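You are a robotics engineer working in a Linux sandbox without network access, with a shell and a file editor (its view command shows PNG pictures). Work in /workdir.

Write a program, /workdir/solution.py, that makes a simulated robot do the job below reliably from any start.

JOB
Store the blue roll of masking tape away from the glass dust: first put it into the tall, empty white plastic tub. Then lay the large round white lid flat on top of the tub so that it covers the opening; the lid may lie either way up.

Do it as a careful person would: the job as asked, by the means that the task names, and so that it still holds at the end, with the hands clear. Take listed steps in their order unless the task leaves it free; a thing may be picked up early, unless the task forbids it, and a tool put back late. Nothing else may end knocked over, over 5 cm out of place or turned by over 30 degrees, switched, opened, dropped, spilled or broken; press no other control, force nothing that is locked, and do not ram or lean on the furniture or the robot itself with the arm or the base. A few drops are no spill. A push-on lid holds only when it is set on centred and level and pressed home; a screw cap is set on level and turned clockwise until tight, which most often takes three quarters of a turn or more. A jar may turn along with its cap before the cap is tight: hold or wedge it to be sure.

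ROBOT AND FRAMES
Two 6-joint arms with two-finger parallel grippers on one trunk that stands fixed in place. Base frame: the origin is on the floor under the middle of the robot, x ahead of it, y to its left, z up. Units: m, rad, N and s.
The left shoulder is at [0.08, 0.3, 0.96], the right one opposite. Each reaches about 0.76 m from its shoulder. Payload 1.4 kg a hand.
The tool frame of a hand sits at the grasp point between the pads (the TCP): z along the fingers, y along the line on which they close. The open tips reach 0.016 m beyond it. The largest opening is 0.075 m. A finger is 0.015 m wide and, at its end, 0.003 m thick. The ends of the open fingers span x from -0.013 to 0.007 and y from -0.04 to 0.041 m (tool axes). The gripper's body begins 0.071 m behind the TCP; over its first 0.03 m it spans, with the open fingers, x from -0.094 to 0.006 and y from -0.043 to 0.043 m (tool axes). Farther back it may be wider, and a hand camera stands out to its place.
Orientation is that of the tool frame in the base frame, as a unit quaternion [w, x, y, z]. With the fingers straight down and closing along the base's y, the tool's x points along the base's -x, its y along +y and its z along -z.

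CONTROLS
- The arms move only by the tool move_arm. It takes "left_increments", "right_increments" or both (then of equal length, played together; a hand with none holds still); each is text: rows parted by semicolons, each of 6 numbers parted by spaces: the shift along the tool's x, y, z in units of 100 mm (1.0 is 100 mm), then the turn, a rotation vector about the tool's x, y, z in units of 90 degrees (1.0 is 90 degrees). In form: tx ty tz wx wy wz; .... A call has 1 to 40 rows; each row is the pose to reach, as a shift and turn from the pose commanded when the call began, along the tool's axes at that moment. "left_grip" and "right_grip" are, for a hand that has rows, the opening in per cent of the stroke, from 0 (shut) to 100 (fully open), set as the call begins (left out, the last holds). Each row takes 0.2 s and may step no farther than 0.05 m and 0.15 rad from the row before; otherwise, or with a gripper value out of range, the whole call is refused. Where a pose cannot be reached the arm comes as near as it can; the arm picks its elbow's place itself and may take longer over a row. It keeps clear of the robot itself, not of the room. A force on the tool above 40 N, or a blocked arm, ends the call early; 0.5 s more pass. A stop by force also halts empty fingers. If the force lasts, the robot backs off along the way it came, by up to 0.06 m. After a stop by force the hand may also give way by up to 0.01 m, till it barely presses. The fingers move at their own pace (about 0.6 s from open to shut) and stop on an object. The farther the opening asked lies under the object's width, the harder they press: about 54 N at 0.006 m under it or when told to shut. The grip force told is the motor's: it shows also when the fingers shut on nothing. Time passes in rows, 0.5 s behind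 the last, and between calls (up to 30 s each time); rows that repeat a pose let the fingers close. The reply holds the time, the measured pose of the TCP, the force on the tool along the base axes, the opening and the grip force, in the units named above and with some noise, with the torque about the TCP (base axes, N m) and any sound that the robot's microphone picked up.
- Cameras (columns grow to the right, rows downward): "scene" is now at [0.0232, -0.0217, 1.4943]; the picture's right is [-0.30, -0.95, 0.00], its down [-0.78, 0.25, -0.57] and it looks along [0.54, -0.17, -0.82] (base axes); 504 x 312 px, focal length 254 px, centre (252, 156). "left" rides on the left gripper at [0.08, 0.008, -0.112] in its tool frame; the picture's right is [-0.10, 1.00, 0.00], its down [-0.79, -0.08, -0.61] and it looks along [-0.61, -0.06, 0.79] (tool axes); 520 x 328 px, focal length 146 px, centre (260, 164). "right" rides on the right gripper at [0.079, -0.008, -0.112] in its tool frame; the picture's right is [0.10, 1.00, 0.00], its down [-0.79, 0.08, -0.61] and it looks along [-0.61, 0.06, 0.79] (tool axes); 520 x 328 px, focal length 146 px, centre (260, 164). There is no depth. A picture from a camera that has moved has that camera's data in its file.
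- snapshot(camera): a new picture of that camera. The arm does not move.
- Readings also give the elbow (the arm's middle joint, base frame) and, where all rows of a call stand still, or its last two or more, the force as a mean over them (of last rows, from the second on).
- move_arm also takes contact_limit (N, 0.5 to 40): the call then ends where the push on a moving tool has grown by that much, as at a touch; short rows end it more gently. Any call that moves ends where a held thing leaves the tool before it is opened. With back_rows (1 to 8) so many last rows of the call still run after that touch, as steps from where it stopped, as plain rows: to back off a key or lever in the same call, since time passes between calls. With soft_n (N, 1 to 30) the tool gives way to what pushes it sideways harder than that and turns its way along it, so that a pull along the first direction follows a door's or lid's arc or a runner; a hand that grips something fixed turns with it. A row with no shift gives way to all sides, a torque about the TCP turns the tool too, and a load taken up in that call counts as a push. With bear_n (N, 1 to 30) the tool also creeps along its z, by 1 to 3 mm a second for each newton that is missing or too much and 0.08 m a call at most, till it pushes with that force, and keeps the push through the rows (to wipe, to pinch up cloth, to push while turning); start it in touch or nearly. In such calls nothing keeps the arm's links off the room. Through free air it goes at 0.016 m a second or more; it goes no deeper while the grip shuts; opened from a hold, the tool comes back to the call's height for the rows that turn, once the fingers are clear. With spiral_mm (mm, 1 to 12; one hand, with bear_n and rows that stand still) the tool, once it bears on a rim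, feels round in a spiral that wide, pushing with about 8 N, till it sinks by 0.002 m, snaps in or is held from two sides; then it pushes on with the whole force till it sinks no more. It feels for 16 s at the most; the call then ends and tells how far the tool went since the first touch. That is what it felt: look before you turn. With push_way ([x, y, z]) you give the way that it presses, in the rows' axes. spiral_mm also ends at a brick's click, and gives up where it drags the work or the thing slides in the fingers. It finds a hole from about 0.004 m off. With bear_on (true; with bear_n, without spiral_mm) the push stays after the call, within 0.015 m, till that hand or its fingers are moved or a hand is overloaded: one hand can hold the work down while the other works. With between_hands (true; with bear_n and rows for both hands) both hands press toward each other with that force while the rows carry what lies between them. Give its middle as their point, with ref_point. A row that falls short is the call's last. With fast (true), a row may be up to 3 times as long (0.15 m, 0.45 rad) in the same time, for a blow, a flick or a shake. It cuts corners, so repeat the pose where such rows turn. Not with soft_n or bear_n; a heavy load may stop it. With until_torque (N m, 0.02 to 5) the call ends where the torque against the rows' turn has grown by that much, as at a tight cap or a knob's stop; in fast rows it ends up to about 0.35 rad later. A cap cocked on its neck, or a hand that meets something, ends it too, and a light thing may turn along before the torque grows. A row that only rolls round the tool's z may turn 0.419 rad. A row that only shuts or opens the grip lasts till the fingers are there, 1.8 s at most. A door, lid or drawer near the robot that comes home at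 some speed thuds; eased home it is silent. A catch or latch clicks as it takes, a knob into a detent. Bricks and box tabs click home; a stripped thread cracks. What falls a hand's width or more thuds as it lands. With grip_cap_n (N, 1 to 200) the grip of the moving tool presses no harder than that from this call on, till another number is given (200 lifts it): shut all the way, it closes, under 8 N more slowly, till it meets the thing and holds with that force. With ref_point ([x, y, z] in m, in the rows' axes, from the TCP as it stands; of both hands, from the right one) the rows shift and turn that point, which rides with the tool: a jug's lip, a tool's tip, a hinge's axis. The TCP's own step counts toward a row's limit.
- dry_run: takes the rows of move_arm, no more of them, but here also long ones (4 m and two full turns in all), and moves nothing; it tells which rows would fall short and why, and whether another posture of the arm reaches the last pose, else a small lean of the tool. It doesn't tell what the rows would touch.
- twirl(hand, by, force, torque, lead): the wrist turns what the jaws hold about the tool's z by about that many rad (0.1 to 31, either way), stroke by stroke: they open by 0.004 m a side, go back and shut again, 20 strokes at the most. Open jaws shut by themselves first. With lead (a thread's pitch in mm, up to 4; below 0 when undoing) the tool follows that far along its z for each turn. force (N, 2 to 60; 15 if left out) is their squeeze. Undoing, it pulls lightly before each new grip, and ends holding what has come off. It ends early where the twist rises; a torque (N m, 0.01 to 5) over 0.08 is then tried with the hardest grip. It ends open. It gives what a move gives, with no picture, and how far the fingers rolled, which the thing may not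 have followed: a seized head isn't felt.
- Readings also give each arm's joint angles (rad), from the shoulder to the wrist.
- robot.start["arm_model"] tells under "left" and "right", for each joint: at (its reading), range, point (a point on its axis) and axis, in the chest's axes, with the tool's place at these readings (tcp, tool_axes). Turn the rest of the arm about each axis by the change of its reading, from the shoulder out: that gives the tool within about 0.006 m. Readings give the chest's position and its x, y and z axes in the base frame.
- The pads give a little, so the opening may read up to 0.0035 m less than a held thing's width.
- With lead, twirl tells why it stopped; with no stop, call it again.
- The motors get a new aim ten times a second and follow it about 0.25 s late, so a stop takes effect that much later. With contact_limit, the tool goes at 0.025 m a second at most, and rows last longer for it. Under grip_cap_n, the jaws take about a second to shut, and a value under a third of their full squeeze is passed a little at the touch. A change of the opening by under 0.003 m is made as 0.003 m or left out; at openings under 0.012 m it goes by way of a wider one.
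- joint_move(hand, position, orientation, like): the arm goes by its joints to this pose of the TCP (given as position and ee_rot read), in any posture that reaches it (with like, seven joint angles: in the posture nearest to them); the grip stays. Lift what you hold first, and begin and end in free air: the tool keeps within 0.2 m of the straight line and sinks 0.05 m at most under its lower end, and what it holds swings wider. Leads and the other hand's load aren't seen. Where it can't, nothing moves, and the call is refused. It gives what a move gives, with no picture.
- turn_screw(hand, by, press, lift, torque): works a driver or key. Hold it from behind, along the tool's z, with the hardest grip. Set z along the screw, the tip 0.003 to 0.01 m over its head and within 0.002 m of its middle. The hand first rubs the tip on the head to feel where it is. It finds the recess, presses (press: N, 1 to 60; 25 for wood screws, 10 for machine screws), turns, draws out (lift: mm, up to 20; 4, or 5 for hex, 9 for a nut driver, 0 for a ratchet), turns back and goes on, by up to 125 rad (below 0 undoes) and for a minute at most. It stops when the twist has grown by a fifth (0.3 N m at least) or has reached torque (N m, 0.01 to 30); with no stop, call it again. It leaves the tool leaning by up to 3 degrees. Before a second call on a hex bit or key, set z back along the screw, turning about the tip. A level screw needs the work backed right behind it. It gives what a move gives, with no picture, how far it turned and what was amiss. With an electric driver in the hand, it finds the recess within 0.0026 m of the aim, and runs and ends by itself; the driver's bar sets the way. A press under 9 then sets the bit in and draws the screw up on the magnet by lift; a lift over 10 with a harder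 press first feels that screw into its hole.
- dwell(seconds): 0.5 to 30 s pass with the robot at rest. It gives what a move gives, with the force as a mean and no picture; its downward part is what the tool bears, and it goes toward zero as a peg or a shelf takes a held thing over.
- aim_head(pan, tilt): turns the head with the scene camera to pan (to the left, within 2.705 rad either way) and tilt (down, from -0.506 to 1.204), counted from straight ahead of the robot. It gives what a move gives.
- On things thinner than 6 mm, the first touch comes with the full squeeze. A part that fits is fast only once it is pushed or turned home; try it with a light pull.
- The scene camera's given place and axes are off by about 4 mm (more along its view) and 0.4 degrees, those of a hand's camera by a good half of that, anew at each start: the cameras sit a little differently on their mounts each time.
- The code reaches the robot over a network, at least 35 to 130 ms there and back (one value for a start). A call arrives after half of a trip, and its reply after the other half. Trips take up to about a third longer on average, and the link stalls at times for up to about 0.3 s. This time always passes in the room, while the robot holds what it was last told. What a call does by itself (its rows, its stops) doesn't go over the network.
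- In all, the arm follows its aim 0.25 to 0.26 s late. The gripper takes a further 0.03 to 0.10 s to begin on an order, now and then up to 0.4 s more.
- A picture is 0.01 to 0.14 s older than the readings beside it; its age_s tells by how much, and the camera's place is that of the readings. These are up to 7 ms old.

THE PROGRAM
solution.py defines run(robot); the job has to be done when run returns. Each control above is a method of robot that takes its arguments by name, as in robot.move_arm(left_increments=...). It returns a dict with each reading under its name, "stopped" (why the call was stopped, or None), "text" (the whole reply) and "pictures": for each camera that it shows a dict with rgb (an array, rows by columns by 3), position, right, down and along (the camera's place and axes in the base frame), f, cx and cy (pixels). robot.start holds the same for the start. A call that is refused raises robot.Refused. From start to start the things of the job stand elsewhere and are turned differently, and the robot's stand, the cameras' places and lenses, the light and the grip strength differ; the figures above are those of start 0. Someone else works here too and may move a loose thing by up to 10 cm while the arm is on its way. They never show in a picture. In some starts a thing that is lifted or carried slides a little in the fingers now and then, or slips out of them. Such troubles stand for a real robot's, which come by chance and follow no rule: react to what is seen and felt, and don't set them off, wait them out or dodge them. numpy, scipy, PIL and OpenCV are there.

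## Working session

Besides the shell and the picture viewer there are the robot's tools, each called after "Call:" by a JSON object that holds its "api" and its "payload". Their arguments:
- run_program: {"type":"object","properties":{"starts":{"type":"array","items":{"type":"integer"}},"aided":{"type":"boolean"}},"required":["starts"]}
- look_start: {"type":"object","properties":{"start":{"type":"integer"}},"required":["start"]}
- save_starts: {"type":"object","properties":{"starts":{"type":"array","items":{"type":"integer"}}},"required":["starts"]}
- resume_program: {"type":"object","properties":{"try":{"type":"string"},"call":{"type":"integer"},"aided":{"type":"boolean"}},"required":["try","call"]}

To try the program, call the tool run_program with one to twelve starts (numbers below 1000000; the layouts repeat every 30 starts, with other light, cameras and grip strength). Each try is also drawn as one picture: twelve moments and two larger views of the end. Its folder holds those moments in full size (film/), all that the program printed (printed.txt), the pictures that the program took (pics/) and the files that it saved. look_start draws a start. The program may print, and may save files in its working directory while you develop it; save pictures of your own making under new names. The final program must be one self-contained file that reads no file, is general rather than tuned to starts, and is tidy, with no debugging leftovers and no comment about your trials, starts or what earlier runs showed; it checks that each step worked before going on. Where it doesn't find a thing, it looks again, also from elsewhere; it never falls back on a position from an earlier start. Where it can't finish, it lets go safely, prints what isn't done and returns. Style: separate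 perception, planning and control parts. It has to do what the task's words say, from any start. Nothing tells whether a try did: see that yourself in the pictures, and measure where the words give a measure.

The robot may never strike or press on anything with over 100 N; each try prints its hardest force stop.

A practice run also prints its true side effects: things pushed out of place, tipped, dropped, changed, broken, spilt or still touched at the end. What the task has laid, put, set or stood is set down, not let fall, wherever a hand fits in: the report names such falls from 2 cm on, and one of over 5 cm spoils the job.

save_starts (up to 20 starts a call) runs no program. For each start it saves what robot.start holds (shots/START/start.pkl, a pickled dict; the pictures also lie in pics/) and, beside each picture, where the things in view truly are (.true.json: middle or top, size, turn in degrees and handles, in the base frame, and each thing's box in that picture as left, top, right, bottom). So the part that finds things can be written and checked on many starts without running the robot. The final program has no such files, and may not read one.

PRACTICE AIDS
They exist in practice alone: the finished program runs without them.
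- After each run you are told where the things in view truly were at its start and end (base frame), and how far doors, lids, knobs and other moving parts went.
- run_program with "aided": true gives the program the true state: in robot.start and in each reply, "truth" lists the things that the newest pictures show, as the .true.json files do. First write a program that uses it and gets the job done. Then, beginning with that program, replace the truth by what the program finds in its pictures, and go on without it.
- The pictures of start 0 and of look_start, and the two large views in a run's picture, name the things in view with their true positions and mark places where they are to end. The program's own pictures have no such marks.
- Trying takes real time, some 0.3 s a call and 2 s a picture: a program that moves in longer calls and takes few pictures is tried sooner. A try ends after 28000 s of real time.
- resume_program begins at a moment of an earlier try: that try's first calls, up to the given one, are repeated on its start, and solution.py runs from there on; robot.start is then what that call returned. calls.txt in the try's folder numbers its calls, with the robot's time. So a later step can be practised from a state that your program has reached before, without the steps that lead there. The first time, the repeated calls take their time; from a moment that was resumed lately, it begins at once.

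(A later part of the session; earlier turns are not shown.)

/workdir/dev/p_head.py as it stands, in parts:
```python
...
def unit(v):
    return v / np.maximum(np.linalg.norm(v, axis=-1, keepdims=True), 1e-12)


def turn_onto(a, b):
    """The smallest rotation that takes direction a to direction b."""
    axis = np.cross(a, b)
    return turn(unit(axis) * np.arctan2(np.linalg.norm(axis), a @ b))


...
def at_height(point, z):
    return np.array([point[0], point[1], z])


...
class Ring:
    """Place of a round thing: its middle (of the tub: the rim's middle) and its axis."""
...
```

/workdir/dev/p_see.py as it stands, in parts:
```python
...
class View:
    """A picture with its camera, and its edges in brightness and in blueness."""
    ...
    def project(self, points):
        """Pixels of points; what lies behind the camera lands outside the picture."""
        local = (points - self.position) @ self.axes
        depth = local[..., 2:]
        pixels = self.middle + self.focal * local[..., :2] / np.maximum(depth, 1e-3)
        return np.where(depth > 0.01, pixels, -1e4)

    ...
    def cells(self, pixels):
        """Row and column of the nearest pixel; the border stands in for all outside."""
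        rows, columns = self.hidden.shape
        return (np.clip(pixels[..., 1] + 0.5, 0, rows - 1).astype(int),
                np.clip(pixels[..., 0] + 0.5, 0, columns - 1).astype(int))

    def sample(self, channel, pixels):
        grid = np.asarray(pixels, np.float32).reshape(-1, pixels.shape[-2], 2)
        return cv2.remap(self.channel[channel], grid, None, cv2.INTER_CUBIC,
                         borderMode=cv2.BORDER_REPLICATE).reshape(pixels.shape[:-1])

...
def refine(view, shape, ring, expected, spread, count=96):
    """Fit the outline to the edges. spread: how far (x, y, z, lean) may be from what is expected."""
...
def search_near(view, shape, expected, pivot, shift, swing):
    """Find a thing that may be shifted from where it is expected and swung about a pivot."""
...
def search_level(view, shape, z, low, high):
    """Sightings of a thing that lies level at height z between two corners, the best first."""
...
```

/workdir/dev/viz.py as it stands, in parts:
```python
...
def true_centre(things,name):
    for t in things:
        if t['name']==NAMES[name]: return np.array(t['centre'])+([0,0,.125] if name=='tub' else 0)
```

View /workdir/pics/m.png

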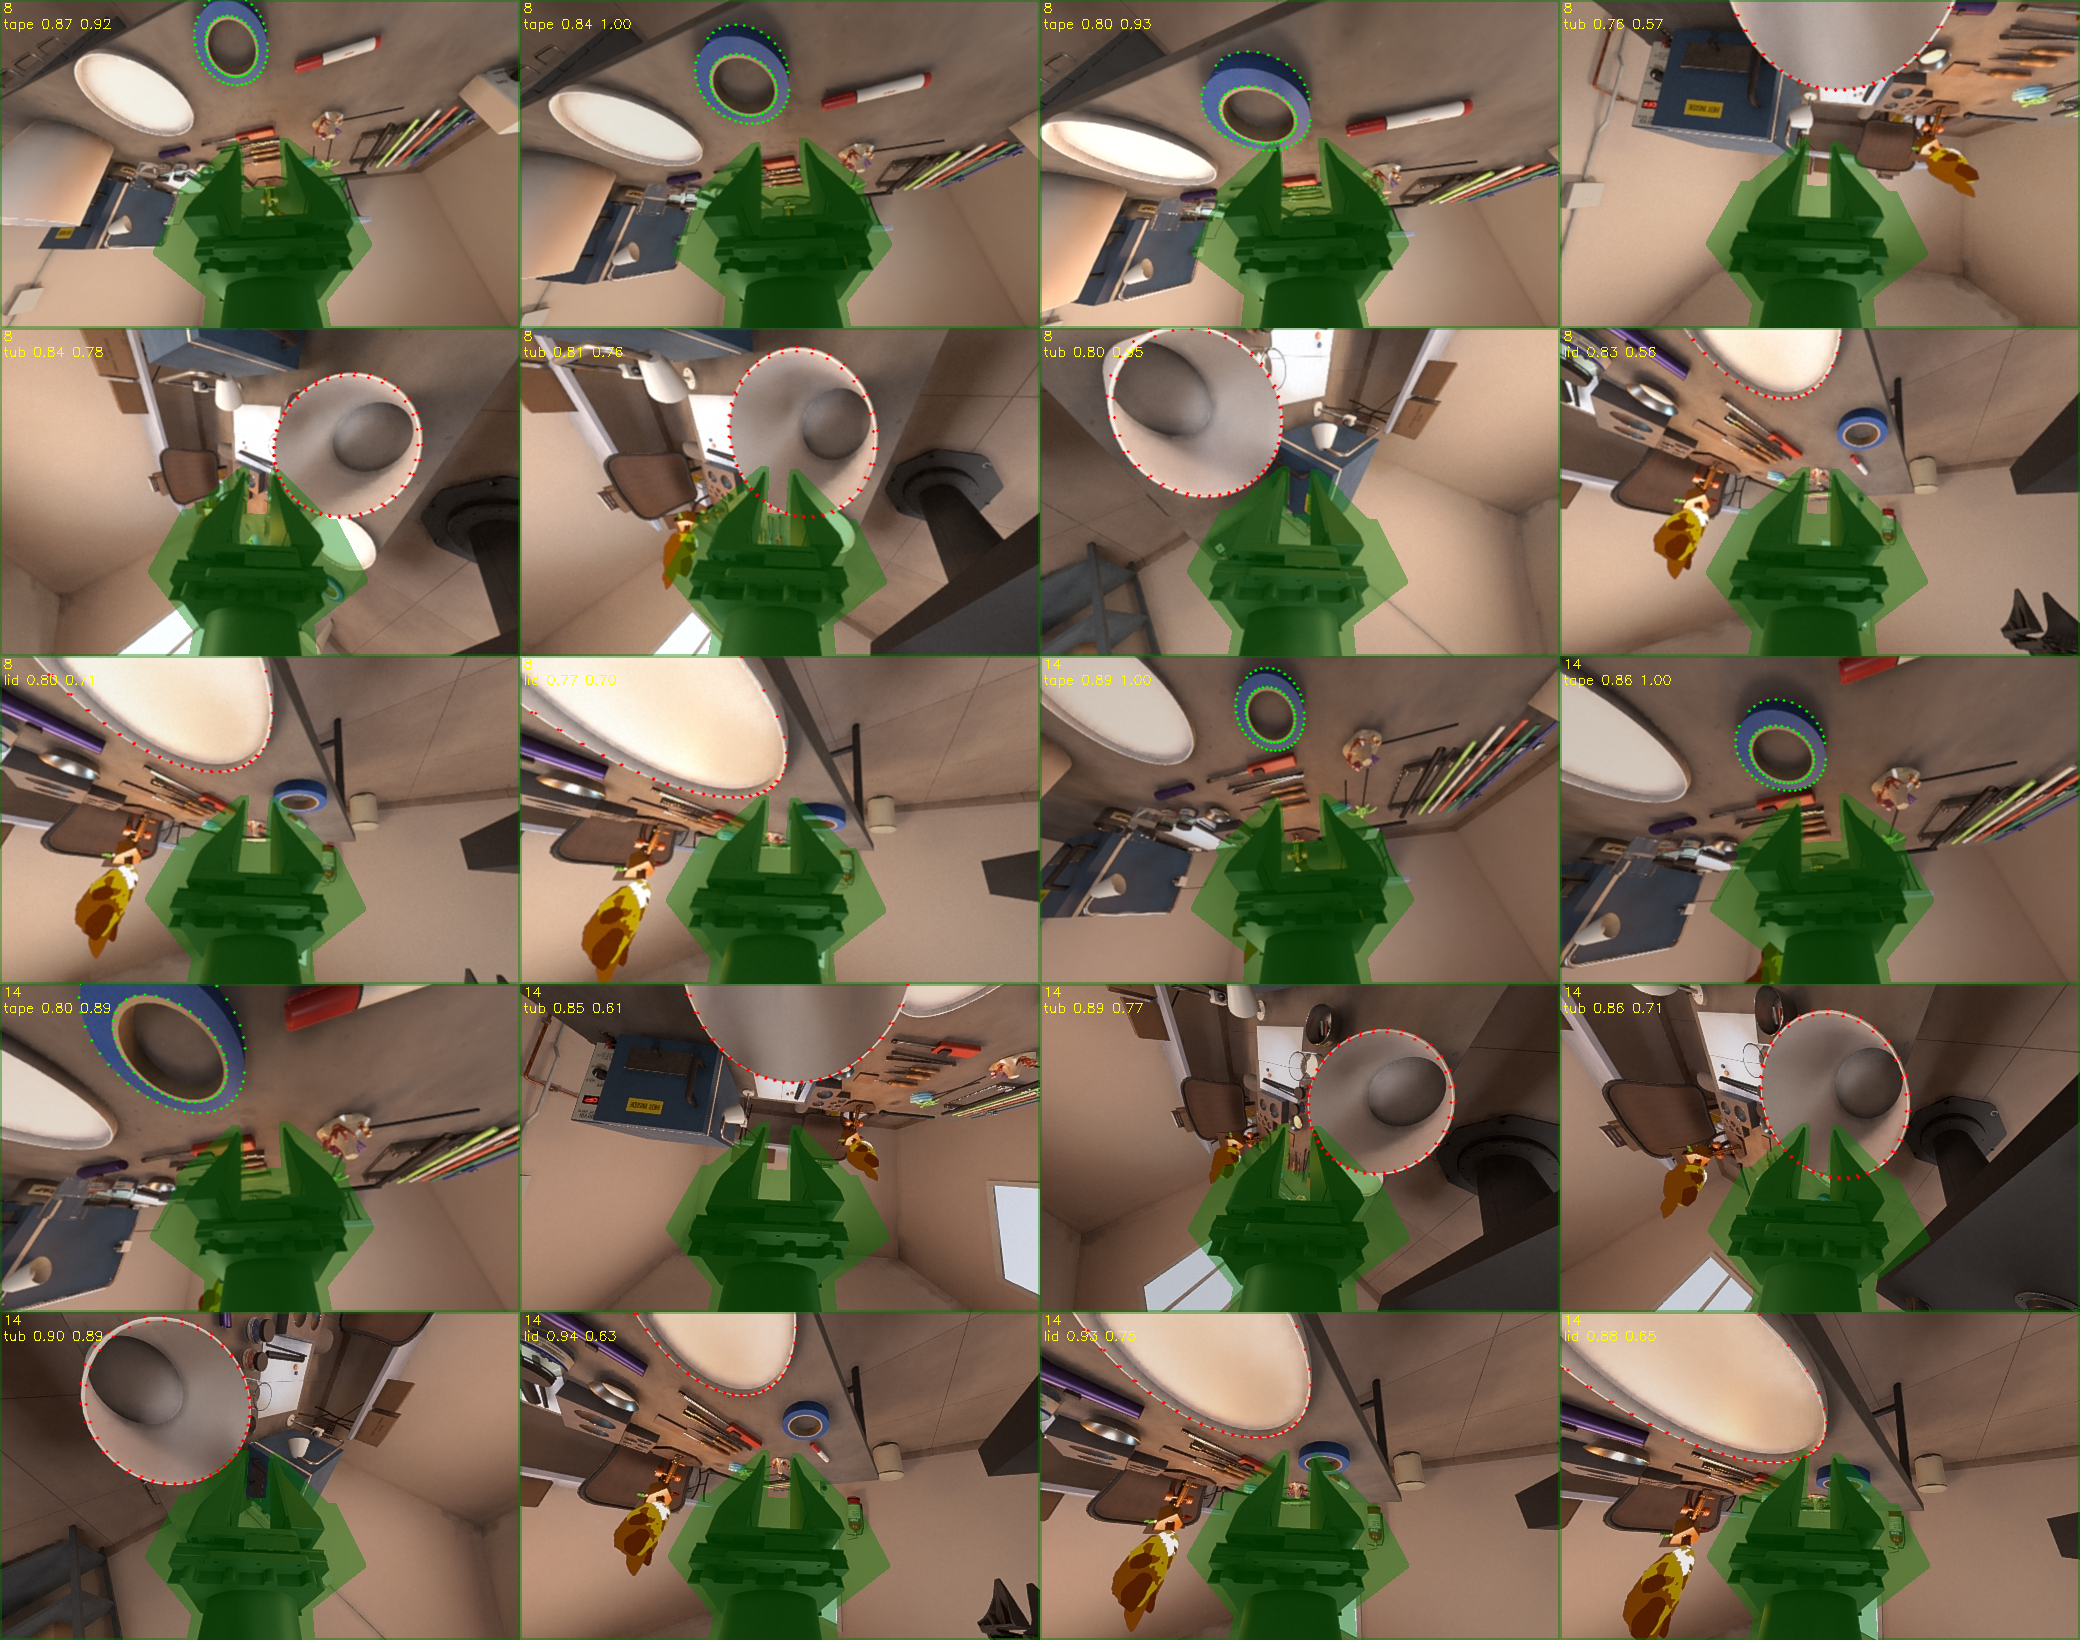

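```bash
cd /workdir/dev; cat > t6.py <<'E'
import time,sys,see as S,kin
from viz import *
np.set_printoptions(precision=2,suppress=True,linewidth=200)
# mean radial brightness profile round the fitted rims, rectified
def prof(v,c,rs,ch='light',sel=None):
    a=np.linspace(0,2*np.pi,180,endpoint=False)
    e=np.stack([np.cos(a),np.sin(a),0*a],1)
    P=c+rs[None,:,None]*e[:,None]
    px=v.project(P); I=v.sample(ch,px); ok=~v.hidden[v.cells(px)].any(1)
    if sel is not None: ok&=sel(e)
    return I[ok].mean(0)
pics=[(i,pickle.load(open(f'../shots/{i}/start.pkl','rb'))['pictures']['scene']) for i in (2,4,6,19,21,27,15)]
for st in (8,14,5,26):
    pics+=[(st,r['pictures']['scene']) for t,r in pickle.load(open(f'../runs/007_start{st}/log.pkl','rb')) if t=='parked']
ims=[]
for i,p in pics:
    v=S.View(p); out=str(i)
    for sh in (S.TAPE,S.LID,S.TUB):
        f=S.search_level(v,sh,sh.rest_z,(0.1,-0.7),(0.85,0.7))[0]
        g=S.refine(v,sh,f.ring,f.ring,(.05,.05,.05,1e-3))
        out+=' | %s %.2f dz %.1f'%(sh.name,f.score,(g.ring.centre[2]-sh.rest_z)*1000)
    rs=np.arange(0.09,0.11,0.0005); I=prof(v,f.ring.centre,rs)
    out+=' ridge at %.4f'%rs[np.argmax(I-np.linspace(I[0],I[-1],len(I)))]
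    # foot radius from the near bottom arc
    d=S.unit(S.at_height(v.position-f.ring.centre,0)); rs=np.arange(0.06,0.11,0.001)
    I=prof(v,S.at_height(f.ring.centre,0.74),rs,sel=lambda e:e@d>0.3); out+=' foot %.3f'%rs[1:-1][np.argmin(I[2:]-I[:-2])]
    print(out)
for st in (8,14,5,26):
    log=pickle.load(open(f'../runs/007_start{st}/log.pkl','rb'))
    tub=true_centre(log[0][1]['truth'],'tub')
    for t,r in log:
        if 'left_position' in r: last=r
        if t=='tub' and r['pictures']:
            v=S.View(r['pictures']['right']); p=np.array(last['right_position'])
            f=S.search_near(v,S.TUB,S.Ring(tub,S.UP),p,0.008,0.06)
            C=S.turn_onto(f.ring.axis,S.UP); v.position=f.ring.centre+C@(v.position-f.ring.centre); v.axes=C@v.axes
            rs=np.arange(0.092,0.102,0.00025); I=prof(v,f.ring.centre,rs); dI=I[2:]-I[:-2]
            rs2=np.arange(0.06,0.1,0.001); I2=prof(v,f.ring.centre-[0,0,.247],rs2)
            print(st,'edges %.4f %.4f'%(rs[1:-1][dI.argmax()],rs[1:-1][dI.argmin()]),'floor %.3f'%rs2[1:-1][np.argmax(I2[2:]-I2[:-2])])
E
python3 t6.py
```

```text
2 | tape 0.69 dz -15.3 | lid 0.83 dz 3.8 | tub 0.75 dz 7.9 ridge at 0.0985 foot 0.083
4 | tape 0.82 dz 7.2 | lid 0.84 dz 5.9 | tub 0.77 dz 9.7 ridge at 0.0990 foot 0.061
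6 | tape 0.77 dz -26.2 | lid 0.84 dz 3.9 | tub 0.76 dz 6.1 ridge at 0.0985 foot 0.083
19 | tape 0.90 dz 3.3 | lid 0.87 dz 2.4 | tub 0.85 dz 3.6 ridge at 0.0975 foot 0.083
21 | tape 0.68 dz -29.8 | lid 0.92 dz -4.1 | tub 0.86 dz -2.0 ridge at 0.0965 foot 0.081
27 | tape 0.84 dz 6.8 | lid 0.68 dz 13.2 | tub 0.62 dz 15.3 ridge at 0.1000 foot 0.083
15 | tape 0.68 dz -3.9 | lid 0.84 dz 6.2 | tub 0.71 dz 8.8 ridge at 0.0985 foot 0.083
8 | tape 0.81 dz 3.7 | lid 0.89 dz 5.1 | tub 0.73 dz 10.8 ridge at 0.0990 foot 0.083
14 | tape 0.81 dz 4.4 | lid 0.85 dz 9.7 | tub 0.69 dz 13.0 ridge at 0.0990 foot 0.084
5 | tape 0.81 dz 4.2 | lid 0.83 dz 8.6 | tub 0.65 dz 13.3 ridge at 0.0990 foot 0.081
26 | tape 0.85 dz -19.2 | lid 0.80 dz 4.7 | tub 0.72 dz 14.0 ridge at 0.0995 foot 0.082
8 edges 0.0950 0.0990 floor 0.061
8 edges 0.0955 0.0985 floor 0.081
8 edges 0.0955 0.0985 floor 0.080
8 edges 0.0955 0.0985 floor 0.081
14 edges 0.0955 0.0985 floor 0.061
14 edges 0.0958 0.0983 floor 0.081
14 edges 0.0958 0.0983 floor 0.080
14 edges 0.0958 0.0983 floor 0.081
5 edges 0.0955 0.0985 floor 0.061
5 edges 0.0958 0.0983 floor 0.080
5 edges 0.0958 0.0983 floor 0.080
5 edges 0.0958 0.0983 floor 0.081
26 edges 0.0953 0.0985 floor 0.061
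26 edges 0.0958 0.0983 floor 0.081
26 edges 0.0958 0.0983 floor 0.081
26 edges 0.0958 0.0983 floor 0.080/workdir/dev/t6.py:11: RuntimeWarning: Mean of empty slice.
  return I[ok].mean(0)
numpy/_core/_methods.py:136: RuntimeWarning: invalid value encountered in divide
  ret = um.true_divide(
```

```bash
cd /workdir; ls; ls dev runs; cat dev/p_head.py dev/p_see.py
```

```text
dev
pics
runs
shots
solution.py
start0
tab.py
dev:
ctl0.py
ctl1.py
e1.py
e2.py
e3.py
e4.py
e5.py
kin.py
mont.py
p_head.py
p_see.py
see.py
t1.py
t2.py
t3.py
t4.py
t5.py
t6.py
viz.py

runs:
003_start4
004_start11
005_start11
006_start4
007_start14
007_start26
007_start5
007_start8
"""Put the roll of masking tape into the tub, then lay the lid flat on the tub.

Parts: geometry, perception (rings of known size in pictures), planning (arm model, grips,
the way into the tub), control (moves and looks) and the job itself.
"""
from dataclasses import dataclass

import cv2
import numpy as np
from scipy.spatial.transform import Rotation

# Sizes of the things, in m.
BENCH_Z = 0.74
TAPE_R, TAPE_CORE_R, TAPE_HOLE_R, TAPE_H = 0.056, 0.0405, 0.038, 0.025
LID_R, LID_WALL, LID_H = 0.106, 0.0025, 0.018
TUB_R, TUB_FOOT_R, TUB_WALL, TUB_H = 0.0985, 0.08, 0.003, 0.25
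RIM_Z = BENCH_Z + TUB_H

UP = np.array([0.0, 0.0, 1.0])


# ---------------------------------------------------------------------------- geometry

def turn(vector):
    """Rotation matrix (or matrices) of a rotation vector."""
    return Rotation.from_rotvec(vector).as_matrix()


def turn_vector(matrix):
    return Rotation.from_matrix(matrix).as_rotvec()


def unit(v):
    return v / np.maximum(np.linalg.norm(v, axis=-1, keepdims=True), 1e-12)


def turn_onto(a, b):
    """The smallest rotation that takes direction a to direction b."""
    axis = np.cross(a, b)
    return turn(unit(axis) * np.arctan2(np.linalg.norm(axis), a @ b))


def heading(angle):
    return np.array([np.cos(angle), np.sin(angle), 0.0])


def at_height(point, z):
    return np.array([point[0], point[1], z])


def flat_distance(a, b):
    return float(np.hypot(a[0] - b[0], a[1] - b[1]))


@dataclass
class Pose:
    p: np.ndarray
    R: np.ndarray

    def shifted(self, by):
        return Pose(self.p + by, self.R)

    def towards(self, other, share):
        return Pose(self.p + share * (other.p - self.p),
                    self.R @ turn(share * turn_vector(self.R.T @ other.R)))

    def gap(self, other):
        """Distance and angle to another pose."""
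        return np.linalg.norm(other.p - self.p), np.linalg.norm(turn_vector(self.R.T @ other.R))


@dataclass
class Ring:
    """Place of a round thing: its middle (of the tub: the rim's middle) and its axis."""
    centre: np.ndarray
    axis: np.ndarray

    def seen_from(self, pose):
        return Ring(pose.R.T @ (self.centre - pose.p), pose.R.T @ self.axis)

    def carried_by(self, pose):
        return Ring(pose.p + pose.R @ self.centre, pose.R @ self.axis)

    def lean(self):
        return float(np.arccos(min(1.0, abs(self.axis[2]))))


# -------------------------------------------------------------------------- perception

class View:
    """A picture with its camera, and its edges in brightness and in blueness."""
    BINS = 16

    def __init__(self, picture, hidden=None):
        self.rgb = np.asarray(picture["rgb"], np.float32)
        self.position = np.asarray(picture["position"], float)
        self.axes = Rotation.from_matrix(
            np.array([picture["right"], picture["down"], picture["along"]], float).T).as_matrix()
        self.focal = picture["f"]
        self.middle = np.array([picture["cx"], picture["cy"]]) - 0.5
        self.hidden = np.zeros(self.rgb.shape[:2], bool)
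        self.hidden[:2] = self.hidden[-2:] = self.hidden[:, :2] = self.hidden[:, -2:] = True
        smooth = cv2.GaussianBlur(self.rgb, (0, 0), 0.6)
        other = smooth[..., :2].mean(axis=2)
        self.channel = {"light": np.log(smooth.mean(axis=2) + 25),
                        "blue": 2 * (smooth[..., 2] - other) / (smooth[..., 2] + other + 50)}
        self.edge_maps = {}

    def project(self, points):
        """Pixels of points; what lies behind the camera lands outside the picture."""
        local = (points - self.position) @ self.axes
        depth = local[..., 2:]
        pixels = self.middle + self.focal * local[..., :2] / np.maximum(depth, 1e-3)
        return np.where(depth > 0.01, pixels, -1e4)

    def hide(self, points, margin=2):
        """Leave out the part of the picture that the convex hull of these points covers."""
        pixels = self.project(points)
        pixels = pixels[pixels[:, 0] > -1e4]
        if len(pixels) > 2:
            hull = cv2.convexHull(np.round(pixels).astype(np.int32))
            mask = cv2.fillConvexPoly(np.zeros(self.hidden.shape, np.uint8), hull, 1)
            self.hidden |= cv2.dilate(mask, np.ones((2 * margin + 1,) * 2, np.uint8)) > 0

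    def cells(self, pixels):
        """Row and column of the nearest pixel; the border stands in for all outside."""
        rows, columns = self.hidden.shape
        return (np.clip(pixels[..., 1] + 0.5, 0, rows - 1).astype(int),
                np.clip(pixels[..., 0] + 0.5, 0, columns - 1).astype(int))

    def sample(self, channel, pixels):
        grid = np.asarray(pixels, np.float32).reshape(-1, pixels.shape[-2], 2)
        return cv2.remap(self.channel[channel], grid, None, cv2.INTER_CUBIC,
                         borderMode=cv2.BORDER_REPLICATE).reshape(pixels.shape[:-1])

    def edge_distances(self, channel):
        """For each direction, every pixel's distance to an edge that falls off that way."""
        if channel not in self.edge_maps:
            dx, dy = (cv2.Sobel(self.channel[channel], cv2.CV_32F, *d) / 8 for d in ((1, 0), (0, 1)))
            least = EDGE_SLOPE[channel] * 4000
            edges = cv2.Canny((dx * 4000).astype(np.int16), (dy * 4000).astype(np.int16),
                              least, 1.5 * least, L2gradient=True) > 0
            direction = np.arctan2(-dy, -dx) * self.BINS / (2 * np.pi)
            maps = []
            for k in range(self.BINS):
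                off = np.abs((direction - k + self.BINS / 2) % self.BINS - self.BINS / 2)
                maps.append(cv2.distanceTransform((~(edges & (off < 1))).astype(np.uint8), cv2.DIST_L2, 5))
            self.edge_maps[channel] = np.array(maps)
        return self.edge_maps[channel]


EDGE_SLOPE = {"light": 0.018, "blue": 0.04}


@dataclass
class Edge:
    """A circular edge of a thing, across which the channel falls towards (outward, upward)."""
    radius: float
    height: float
    outward: float
    upward: float
    shows: object


@dataclass
class Shape:
    name: str
    channel: str
    edges: list
    rest_z: float


# An edge shows or not by the camera's place: beyond it along the radius, above it along the axis.
TAPE = Shape("tape", "blue", [
    Edge(TAPE_R, TAPE_H / 2, 1, 1, lambda beyond, above: (beyond > 0) != (above > 0)),
    Edge(TAPE_R, -TAPE_H / 2, 1, -1, lambda beyond, above: (beyond > 0) != (above < 0)),
    Edge(TAPE_CORE_R, TAPE_H / 2, -1, 0, lambda beyond, above: above > 0.015),
    Edge(TAPE_CORE_R, -TAPE_H / 2, -1, 0, lambda beyond, above: above < -0.015),
], BENCH_Z + TAPE_H / 2)
LID = Shape("lid", "light", [
    Edge(LID_R, LID_H / 2, 1, 0, lambda beyond, above: above > 0.005),
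    Edge(LID_R - LID_WALL, LID_H / 2, -1, 0, lambda beyond, above: (above > 0.005) & (beyond < -0.4 * above)),
], BENCH_Z + LID_H / 2)
TUB = Shape("tub", "light", [
    Edge(TUB_R, 0, 1, 0, lambda beyond, above: above > 0.005),
    Edge(TUB_R - TUB_WALL, 0, -1, 0, lambda beyond, above: above > 0.005),
], RIM_Z)


def outline(view, shape, centres, axes, count):
    """Edge pixels of the shape at many places, their falling directions, and which show."""
    first = unit(np.cross(axes, view.axes[:, 0] + 0.3 * view.axes[:, 1]))
    second = np.cross(axes, first)
    angles = np.linspace(0, 2 * np.pi, count, endpoint=False)[:, None]
    radial = np.cos(angles) * first[:, None] + np.sin(angles) * second[:, None]
    tangent = np.cos(angles) * second[:, None] - np.sin(angles) * first[:, None]
    axes = axes[:, None]
    parts = []
    for edge in shape.edges:
        points = centres[:, None] + edge.radius * radial + edge.height * axes
        sight = view.position - points
        pixels = view.project(points)
        normal = unit(view.project(points + 1e-4 * tangent) - pixels)[..., ::-1] * [1, -1]
        falling = view.project(points + 1e-4 * (edge.outward * radial + edge.upward * axes)) - pixels
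        normal *= np.sign((normal * falling).sum(-1, keepdims=True))
        shows = edge.shows((sight * radial).sum(-1), (sight * axes).sum(-1))
        parts.append((pixels, normal, shows))
    return [np.concatenate(part, axis=1) for part in zip(*parts)]


def match(view, shape, centres, axes, reach, count=32):
    """For each place, how much of the outline has a fitting edge within reach (pixels)."""
    pixels, normal, shows = outline(view, shape, centres, axes, count)
    rows, columns = view.cells(pixels)
    bins = np.round(np.arctan2(normal[..., 1], normal[..., 0]) * view.BINS / (2 * np.pi)).astype(int)
    distance = view.edge_distances(shape.channel)[bins % view.BINS, rows, columns]
    seen = shows & ~view.hidden[rows, columns]
    hits = np.maximum(0, 1 - (distance / reach) ** 2) * seen
    return hits.sum(1) / (0.8 * seen.sum(1) + 0.2 * shows.sum(1) + 1)


@dataclass
class Sighting:
    ring: Ring
    agreement: float   # share of the outline in view that lies on an edge
    in_view: float     # share of the outline that is in view

    @property
    def score(self):
        return self.agreement * self.in_view / (0.8 * self.in_view + 0.2)


def edge_offsets(view, channel, pixels, normal, reach):
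    """Distance along each normal to the steepest fall nearby, and whether there is one."""
    steps = np.arange(-reach - 0.5, reach + 0.51, 0.5)
    profile = view.sample(channel, pixels[:, None] + steps[:, None] * normal[:, None])
    fall, places = profile[:, :-2] - profile[:, 2:], steps[1:-1]
    best = np.argmax(np.sqrt(np.maximum(fall, 0)) * np.exp(-0.5 * (places / reach) ** 2), axis=1)
    inner = np.clip(best, 1, len(places) - 2)
    before, peak, after = (fall[np.arange(len(best)), inner + k] for k in (-1, 0, 1))
    vertex = np.clip(0.5 * (before - after) / np.minimum(before - 2 * peak + after, -1e-6), -2, 2)
    return places[inner] + 0.5 * vertex, (peak > EDGE_SLOPE[channel]) & (best == inner)


def refine(view, shape, ring, expected, spread, count=96):
    """Fit the outline to the edges. spread: how far (x, y, z, lean) may be from what is expected."""
    sway = unit(np.cross(expected.axis, view.axes[:, 0] + 0.3 * view.axes[:, 1]))
    sway = np.array([sway, np.cross(expected.axis, sway)])
    scale = np.array([*spread, spread[3]])
    state = np.r_[ring.centre - expected.centre, sway @ ring.axis / abs(ring.axis @ expected.axis)]
    nudges = np.vstack([np.zeros(5), 1e-4 * np.eye(5)])
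    for reach in (4, 3, 2.5, 2, 2, 2):
        states = state + nudges
        pixels, normal, shows = outline(view, shape, expected.centre + states[:, :3],
                                        unit(expected.axis + states[:, 3:] @ sway), count)
        seen = shows[0] & ~view.hidden[view.cells(pixels[0])]
        if seen.sum() < 12:
            return Sighting(ring, 0.0, 0.0)
        pixels, normal = pixels[:, seen], normal[0, seen]
        offset, found = edge_offsets(view, shape.channel, pixels[0], normal, reach)
        slopes = ((pixels[1:] - pixels[0]) * normal).sum(-1).T / 1e-4
        step = np.zeros(5)
        for width in (reach, 0.5 * reach, 0.35 * reach):
            weight = found / (1 + ((offset - slopes @ step) / width) ** 2)
            step = np.linalg.solve(slopes.T * weight @ slopes + np.diag(scale ** -2.0),
                                   slopes.T * weight @ offset - state / scale ** 2)
        state = state + step
    agreement = np.mean(found * np.exp(-0.5 * ((offset - slopes @ step) / 1.0) ** 2))
    return Sighting(Ring(expected.centre + state[:3], unit(expected.axis + state[3:] @ sway)),
                    float(agreement), seen.sum() / shows[0].sum())


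def best_places(scores, centres, count, apart):
    """Indices of the best scores whose places lie apart from each other."""
    scores, chosen = scores.copy(), []
    while len(chosen) < count and scores.max() > 0:
        chosen.append(int(scores.argmax()))
        scores[np.linalg.norm(centres - centres[chosen[-1]], axis=1) < apart] = 0
    return chosen


def search_near(view, shape, expected, pivot, shift, swing):
    """Find a thing that may be shifted from where it is expected and swung about a pivot."""
    random = np.random.default_rng(0)
    turns = turn(random.normal(0, swing, (2500, 3)))
    centres = pivot + turns @ (expected.centre - pivot) + random.normal(0, shift, (len(turns), 3))
    axes = turns @ expected.axis
    for reach, keep in ((9, 60), (5, 40)):
        best = np.argsort(-match(view, shape, centres, axes, reach))[:keep].repeat(25)
        turns = turn(random.normal(0, 0.003 * reach, (len(best), 3)))
        centres = centres[best] + random.normal(0, 0.0004 * reach, (len(best), 3))
        axes = np.einsum("nij,nj->ni", turns, axes[best])
    loose = 2 * shift + swing * np.linalg.norm(expected.centre - pivot)
    fits = [refine(view, shape, Ring(centres[k], axes[k]), expected, (loose, loose, loose, 1.5 * swing))
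            for k in best_places(match(view, shape, centres, axes, 3), centres, 6, 0.004)]
    return max(fits, key=lambda fit: fit.score, default=Sighting(expected, 0.0, 0.0))


def search_level(view, shape, z, low, high):
    """Sightings of a thing that lies level at height z between two corners, the best first."""
    x, y = np.meshgrid(np.arange(low[0], high[0], 0.008), np.arange(low[1], high[1], 0.008))
    centres = np.stack([x.ravel(), y.ravel(), np.full(x.size, z)], axis=1)
    scores = np.concatenate([match(view, shape, part, np.tile(UP, (len(part), 1)), 3, 24)
                             for part in np.array_split(centres, 1 + len(centres) // 3000)])
    fits = [refine(view, shape, Ring(centres[k], UP), Ring(centres[k], UP), (0.05, 0.05, 1e-4, 1e-3))
            for k in best_places(scores, centres, 6, 0.02)]
    return sorted(fits, key=lambda fit: -fit.score)
```

```bash
cd /workdir; cat dev/kin.py dev/ctl1.py; cat dev/t5.py; cat dev/viz.py
```

```text
import numpy as np
from scipy.spatial.transform import Rotation as Rot
def rotv(v): return Rot.from_rotvec(np.asarray(v,float)).as_matrix()
def logr(R): return Rot.from_matrix(R).as_rotvec()
def quat2mat(q): return Rot.from_quat([q[1],q[2],q[3],q[0]]).as_matrix()
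def axrot(a,t):
    x,y,z=a; c,s=np.cos(t),np.sin(t); C=1-c
    return np.array([[c+x*x*C,x*y*C-z*s,x*z*C+y*s],[y*x*C+z*s,c+y*y*C,y*z*C-x*s],[z*x*C-y*s,z*y*C+x*s,c+z*z*C]])
IDX=[0,1,3,4,5,6]
class Kin:
    def __init__(s,start,hand):
        m=start['arm_model'][hand]
        o=np.array(start['chest position']); A=np.array(start['chest axes']).T
        s.q0=np.array(m['at'])[IDX]; s.lim=np.array(m['range'])[IDX]
        s.pt=np.array(m['point'])[IDX]@A.T+o
        ax=np.array(m['axis'])[IDX]@A.T; s.ax=ax/np.linalg.norm(ax,axis=1)[:,None]
        s.p0=A@np.array(m['tcp'])+o
        U,_,V=np.linalg.svd(A@np.array(m['tool_axes']).T); s.R0=U@V
    def fk(s,q,full=False):
        R=np.eye(3); t=np.zeros(3); P=[];Ax=[]
        for i in range(6):
            P.append(R@s.pt[i]+t); Ax.append(R@s.ax[i])
            Ri=axrot(s.ax[i],q[i]-s.q0[i])
            t=R@(s.pt[i]-Ri@s.pt[i])+t; R=R@Ri
        p=R@s.p0+t; Rt=R@s.R0
        return (p,Rt,np.array(P),np.array(Ax)) if full else (p,Rt)
    def ik(s,p,R,q,n=40,margin=0.0):
        q=np.array(q,float)
        for _ in range(n):
            pp,RR,P,Ax=s.fk(q,True)
            e=np.r_[p-pp,0.2*logr(R@RR.T)]
            if np.linalg.norm(e)<1e-4: break
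            J=np.vstack([np.cross(Ax,pp-P).T,0.2*Ax.T])
            dq=J.T@np.linalg.solve(J@J.T+1e-4*np.eye(6),e)
            dq*=min(1,0.4/np.abs(dq).max())
            q=np.clip(q+dq,s.lim[:,0]+margin,s.lim[:,1]-margin)
        pp,RR=s.fk(q)
        return q,np.linalg.norm(p-pp),np.linalg.norm(logr(R@RR.T))
DOWN=np.array([[-1.,0,0],[0,1,0],[0,0,-1]])
import pickle
np.set_printoptions(precision=4,suppress=True,linewidth=200)
PLAY=np.radians([0.25,0.8,0.7,0.45,0.3,0.4])
def ori(az,tilt,roll):
    return rotv([0,0,np.radians(az)])@rotv([0,-np.radians(tilt),0])@rotv([0,0,np.radians(roll)])@DOWN
class Bot:
    def __init__(s,robot):
        s.r=robot; s.last=robot.start; s.K={h:Kin(robot.start,h) for h in ('left','right')}; s.log=[('start',robot.start)]
        s.slack={h:np.zeros(6) for h in s.K}
    def pose(s,h): return s.K[h].fk(s.q(h))
    def q(s,h): return np.array(s.last[h+'_joint angles'])[IDX]
    def take(s,r,tag=''):
        if 'left_position' in r: s.last=r
        s.log.append((tag,r)); return r
    def follow(s,h,path,grip=None,tag='',**kw):
        K=s.K[h]; tgt=path[-1]
        while len(path):
            q0=s.q(h); sl=s.slack[h].copy(); p0,R0=K.fk(q0+sl); rows=[]; prev=q0
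            for q in path[:40]:
                sl=np.clip(sl+5*(q-prev),-PLAY,PLAY); prev=q
                p,R=K.fk(q+sl)
                rows.append(' '.join('%.5f'%v for v in np.r_[R0.T@(p-p0)*10,logr(R0.T@R)/(np.pi/2)]))
            path=path[40:]
            a={h+'_increments':'; '.join(rows)}
            if grip is not None: a[h+'_grip']=grip
            r=s.take(s.r.move_arm(**a,**kw),tag)
            q1=s.q(h); e=prev+sl-q1
            s.slack[h]=np.clip(e,-PLAY,PLAY)
            if r['stopped']: s.slack[h]*=0; break
        pm,Rm=s.pose(h); p,R=K.fk(tgt)
        print(tag,h,'t',r['t'],'err',np.round((pm-p)*1000,1),np.round(np.degrees(s.q(h)-tgt),1),'F',r[h+'_ft_force'],'w',r[h+'_width'],'stop',r['stopped'])
        return r
    def go(s,h,p,R,step=0.03,**kw):
        K=s.K[h]; q=s.q(h); p0,R0=K.fk(q); w=logr(R0.T@R); p=np.asarray(p,float)
        n=int(max(1,np.ceil(np.linalg.norm(p-p0)/step),np.ceil(np.linalg.norm(w)/0.1)))
        path=[]
        for t in np.arange(1,n+1)/n:
            q,ep,er=K.ik(p0+(p-p0)*t,R0@rotv(w*t),q,margin=0.02); path.append(q)
            if ep>0.002: print('unreach',ep,er)
        return s.follow(h,path,**kw)
    def goq(s,h,q1,**kw):
        K=s.K[h]; q0=s.q(h); n=1
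        while True:
            path=[q0+(q1-q0)*t for t in np.arange(0,n+1)/n]; F=[K.fk(q) for q in path]
            if all(np.linalg.norm(a[0]-b[0])<0.03 and np.linalg.norm(logr(a[1].T@b[1]))<0.1 for a,b in zip(F,F[1:])): break
            n+=max(1,n//5)
        return s.follow(h,path[1:],**kw)
    def goj(s,h,p,R,**kw):
        q,ep,er=s.K[h].ik(np.array(p,float),R,s.q(h),n=100,margin=0.02)
        if ep>0.002: print('unreach',ep,er)
        return s.goq(h,q,**kw)
    def snap(s,c,tag=''): return s.take(s.r.snapshot(camera=c),tag)['pictures'][c]
    def save(s): pickle.dump(s.log,open('log.pkl','wb'))
    def truth(s,name):
        for _,r in s.log[::-1]:
            for t in r['truth']:
                if t['name']==name: return t
    def park(s):
        for h,sg in (('right',-1),('left',1)):
            p,R=s.pose(h)
            if p[2]<1.0:
                s.go(h,p+[-0.012,0,0.04],R,grip=40,tag='up'); s.go(h,p+[-0.02,0,0.08],R,tag='up'); s.go(h,p+[-0.03,0,0.17],rotv([0,-0.3,0])@R,tag='up')
            s.goj(h,[0.06+0.25*np.cos(1.2),sg*(0.3+0.25*np.sin(1.2)),1.07],ori(sg*69,25,0),tag='park')
import time,sys,see as S,kin
from viz import *
from scipy.optimize import least_squares
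np.set_printoptions(precision=1,suppress=True,linewidth=200)
def hand_hulls(w):
    H=[np.array([[x,y,z] for x in(-.094,.012) for y in (-.047,.047) for z in (-.085,-.05)]),np.array([[x,y,z] for x in(-.073,-.015) for y in (-.03,.03) for z in (-.2,-.08)])]
    for s in (-1,1):
        H.append(np.array([[.007,s*w/2,.017],[-.008,s*w/2,.017],[.007,s*(w/2+.004),.017],[.012,s*w/2,-.055],[.012,s*(w/2+.029),-.05],[-.094,s*w/2,-.05],[-.094,s*(w/2+.029),-.05]]))
    return H
ims=[]
for st in (8,14,5,26):
    log=pickle.load(open(f'../runs/007_start{st}/log.pkl','rb')); known={}
    for tag,r in log:
        if 'left_position' in r: last=r
        for n in NAMES:
            c=true_centre(r['truth'],n)
            if c is not None: known[n]=c
        if tag in('tape','lid','tub') and r['pictures']:
            h=list(r['pictures'])[0]; v=S.View(r['pictures'][h]); p=np.array(last[h+'_position']); R=kin.quat2mat(last[h+'_ee_rot'])
            for H in hand_hulls(last[h+'_width']): v.hide(p+H@R.T)
            sh={'tape':S.TAPE,'lid':S.LID,'tub':S.TUB}[tag]; t0=time.time()
            f=S.search_near(v,sh,S.Ring(known[tag],S.UP),p,0.008,0.06)
            # rotation about the TCP and shift that explain it
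            def res(x):
                C=S.turn(x[:3]); return np.r_[(p+x[3:]+C@(f.ring.centre-p)-known[tag])/0.001,(C@f.ring.axis-S.UP)/0.005,x[:3]/0.06,x[3:]/0.008]
            x=least_squares(res,np.zeros(6)).x
            print(st,tag,'%.2f %.2f'%(f.agreement,f.in_view),'app',(f.ring.centre-known[tag])*1000,'rotW',np.degrees(x[:3]),'rotT',np.degrees(R.T@x[:3]),'shiftW',x[3:]*1000,'shiftT',R.T@x[3:]*1000,'%.1fs'%(time.time()-t0))
            ims.append(draw(S,v,[(sh,f)],1,f'{st}'))
sheet(ims[:20],4)
import numpy as np, cv2, pickle, json
def draw(S,view,fits,scale=2,text=''):
    im=view.rgb.copy(); im[view.hidden]=im[view.hidden]*0.6+np.array([0,50,0])
    im=cv2.resize(np.clip(im,0,255).astype(np.uint8),None,fx=scale,fy=scale,interpolation=cv2.INTER_CUBIC)
    y=28
    for shape,fit in fits:
        px,n,sh=S.outline(view,shape,fit.ring.centre[None],fit.ring.axis[None],40)
        for p in px[0][sh[0]]:
            if abs(p).max()<2000: cv2.circle(im,(int((p[0]+.5)*scale*4-2),int((p[1]+.5)*scale*4-2)),3,(255,0,0) if shape.channel=='light' else (0,255,0),-1,cv2.LINE_AA,2)
        cv2.putText(im,'%s %.2f %.2f'%(shape.name,fit.agreement,fit.in_view),(3,y),0,0.45,(255,255,0)); y+=15
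    cv2.putText(im,text,(3,12),0,0.45,(255,255,0))
    return im
def sheet(ims,cols,out='/workdir/pics/m.png'):
    h=max(i.shape[0] for i in ims); w=max(i.shape[1] for i in ims)
    W=np.zeros((h*((len(ims)+cols-1)//cols),w*cols,3),np.uint8)
    for k,i in enumerate(ims): W[(k//cols)*h:(k//cols)*h+i.shape[0],(k%cols)*w:(k%cols)*w+i.shape[1]]=i
    cv2.imwrite(out,W[...,::-1])
NAMES={'tape':'masking tape','lid':'kiln wash tub lid','tub':'kiln wash tub'}
def true_centre(things,name):
    for t in things:
        if t['name']==NAMES[name]: return np.array(t['centre'])+([0,0,.125] if name=='tub' else 0)
```

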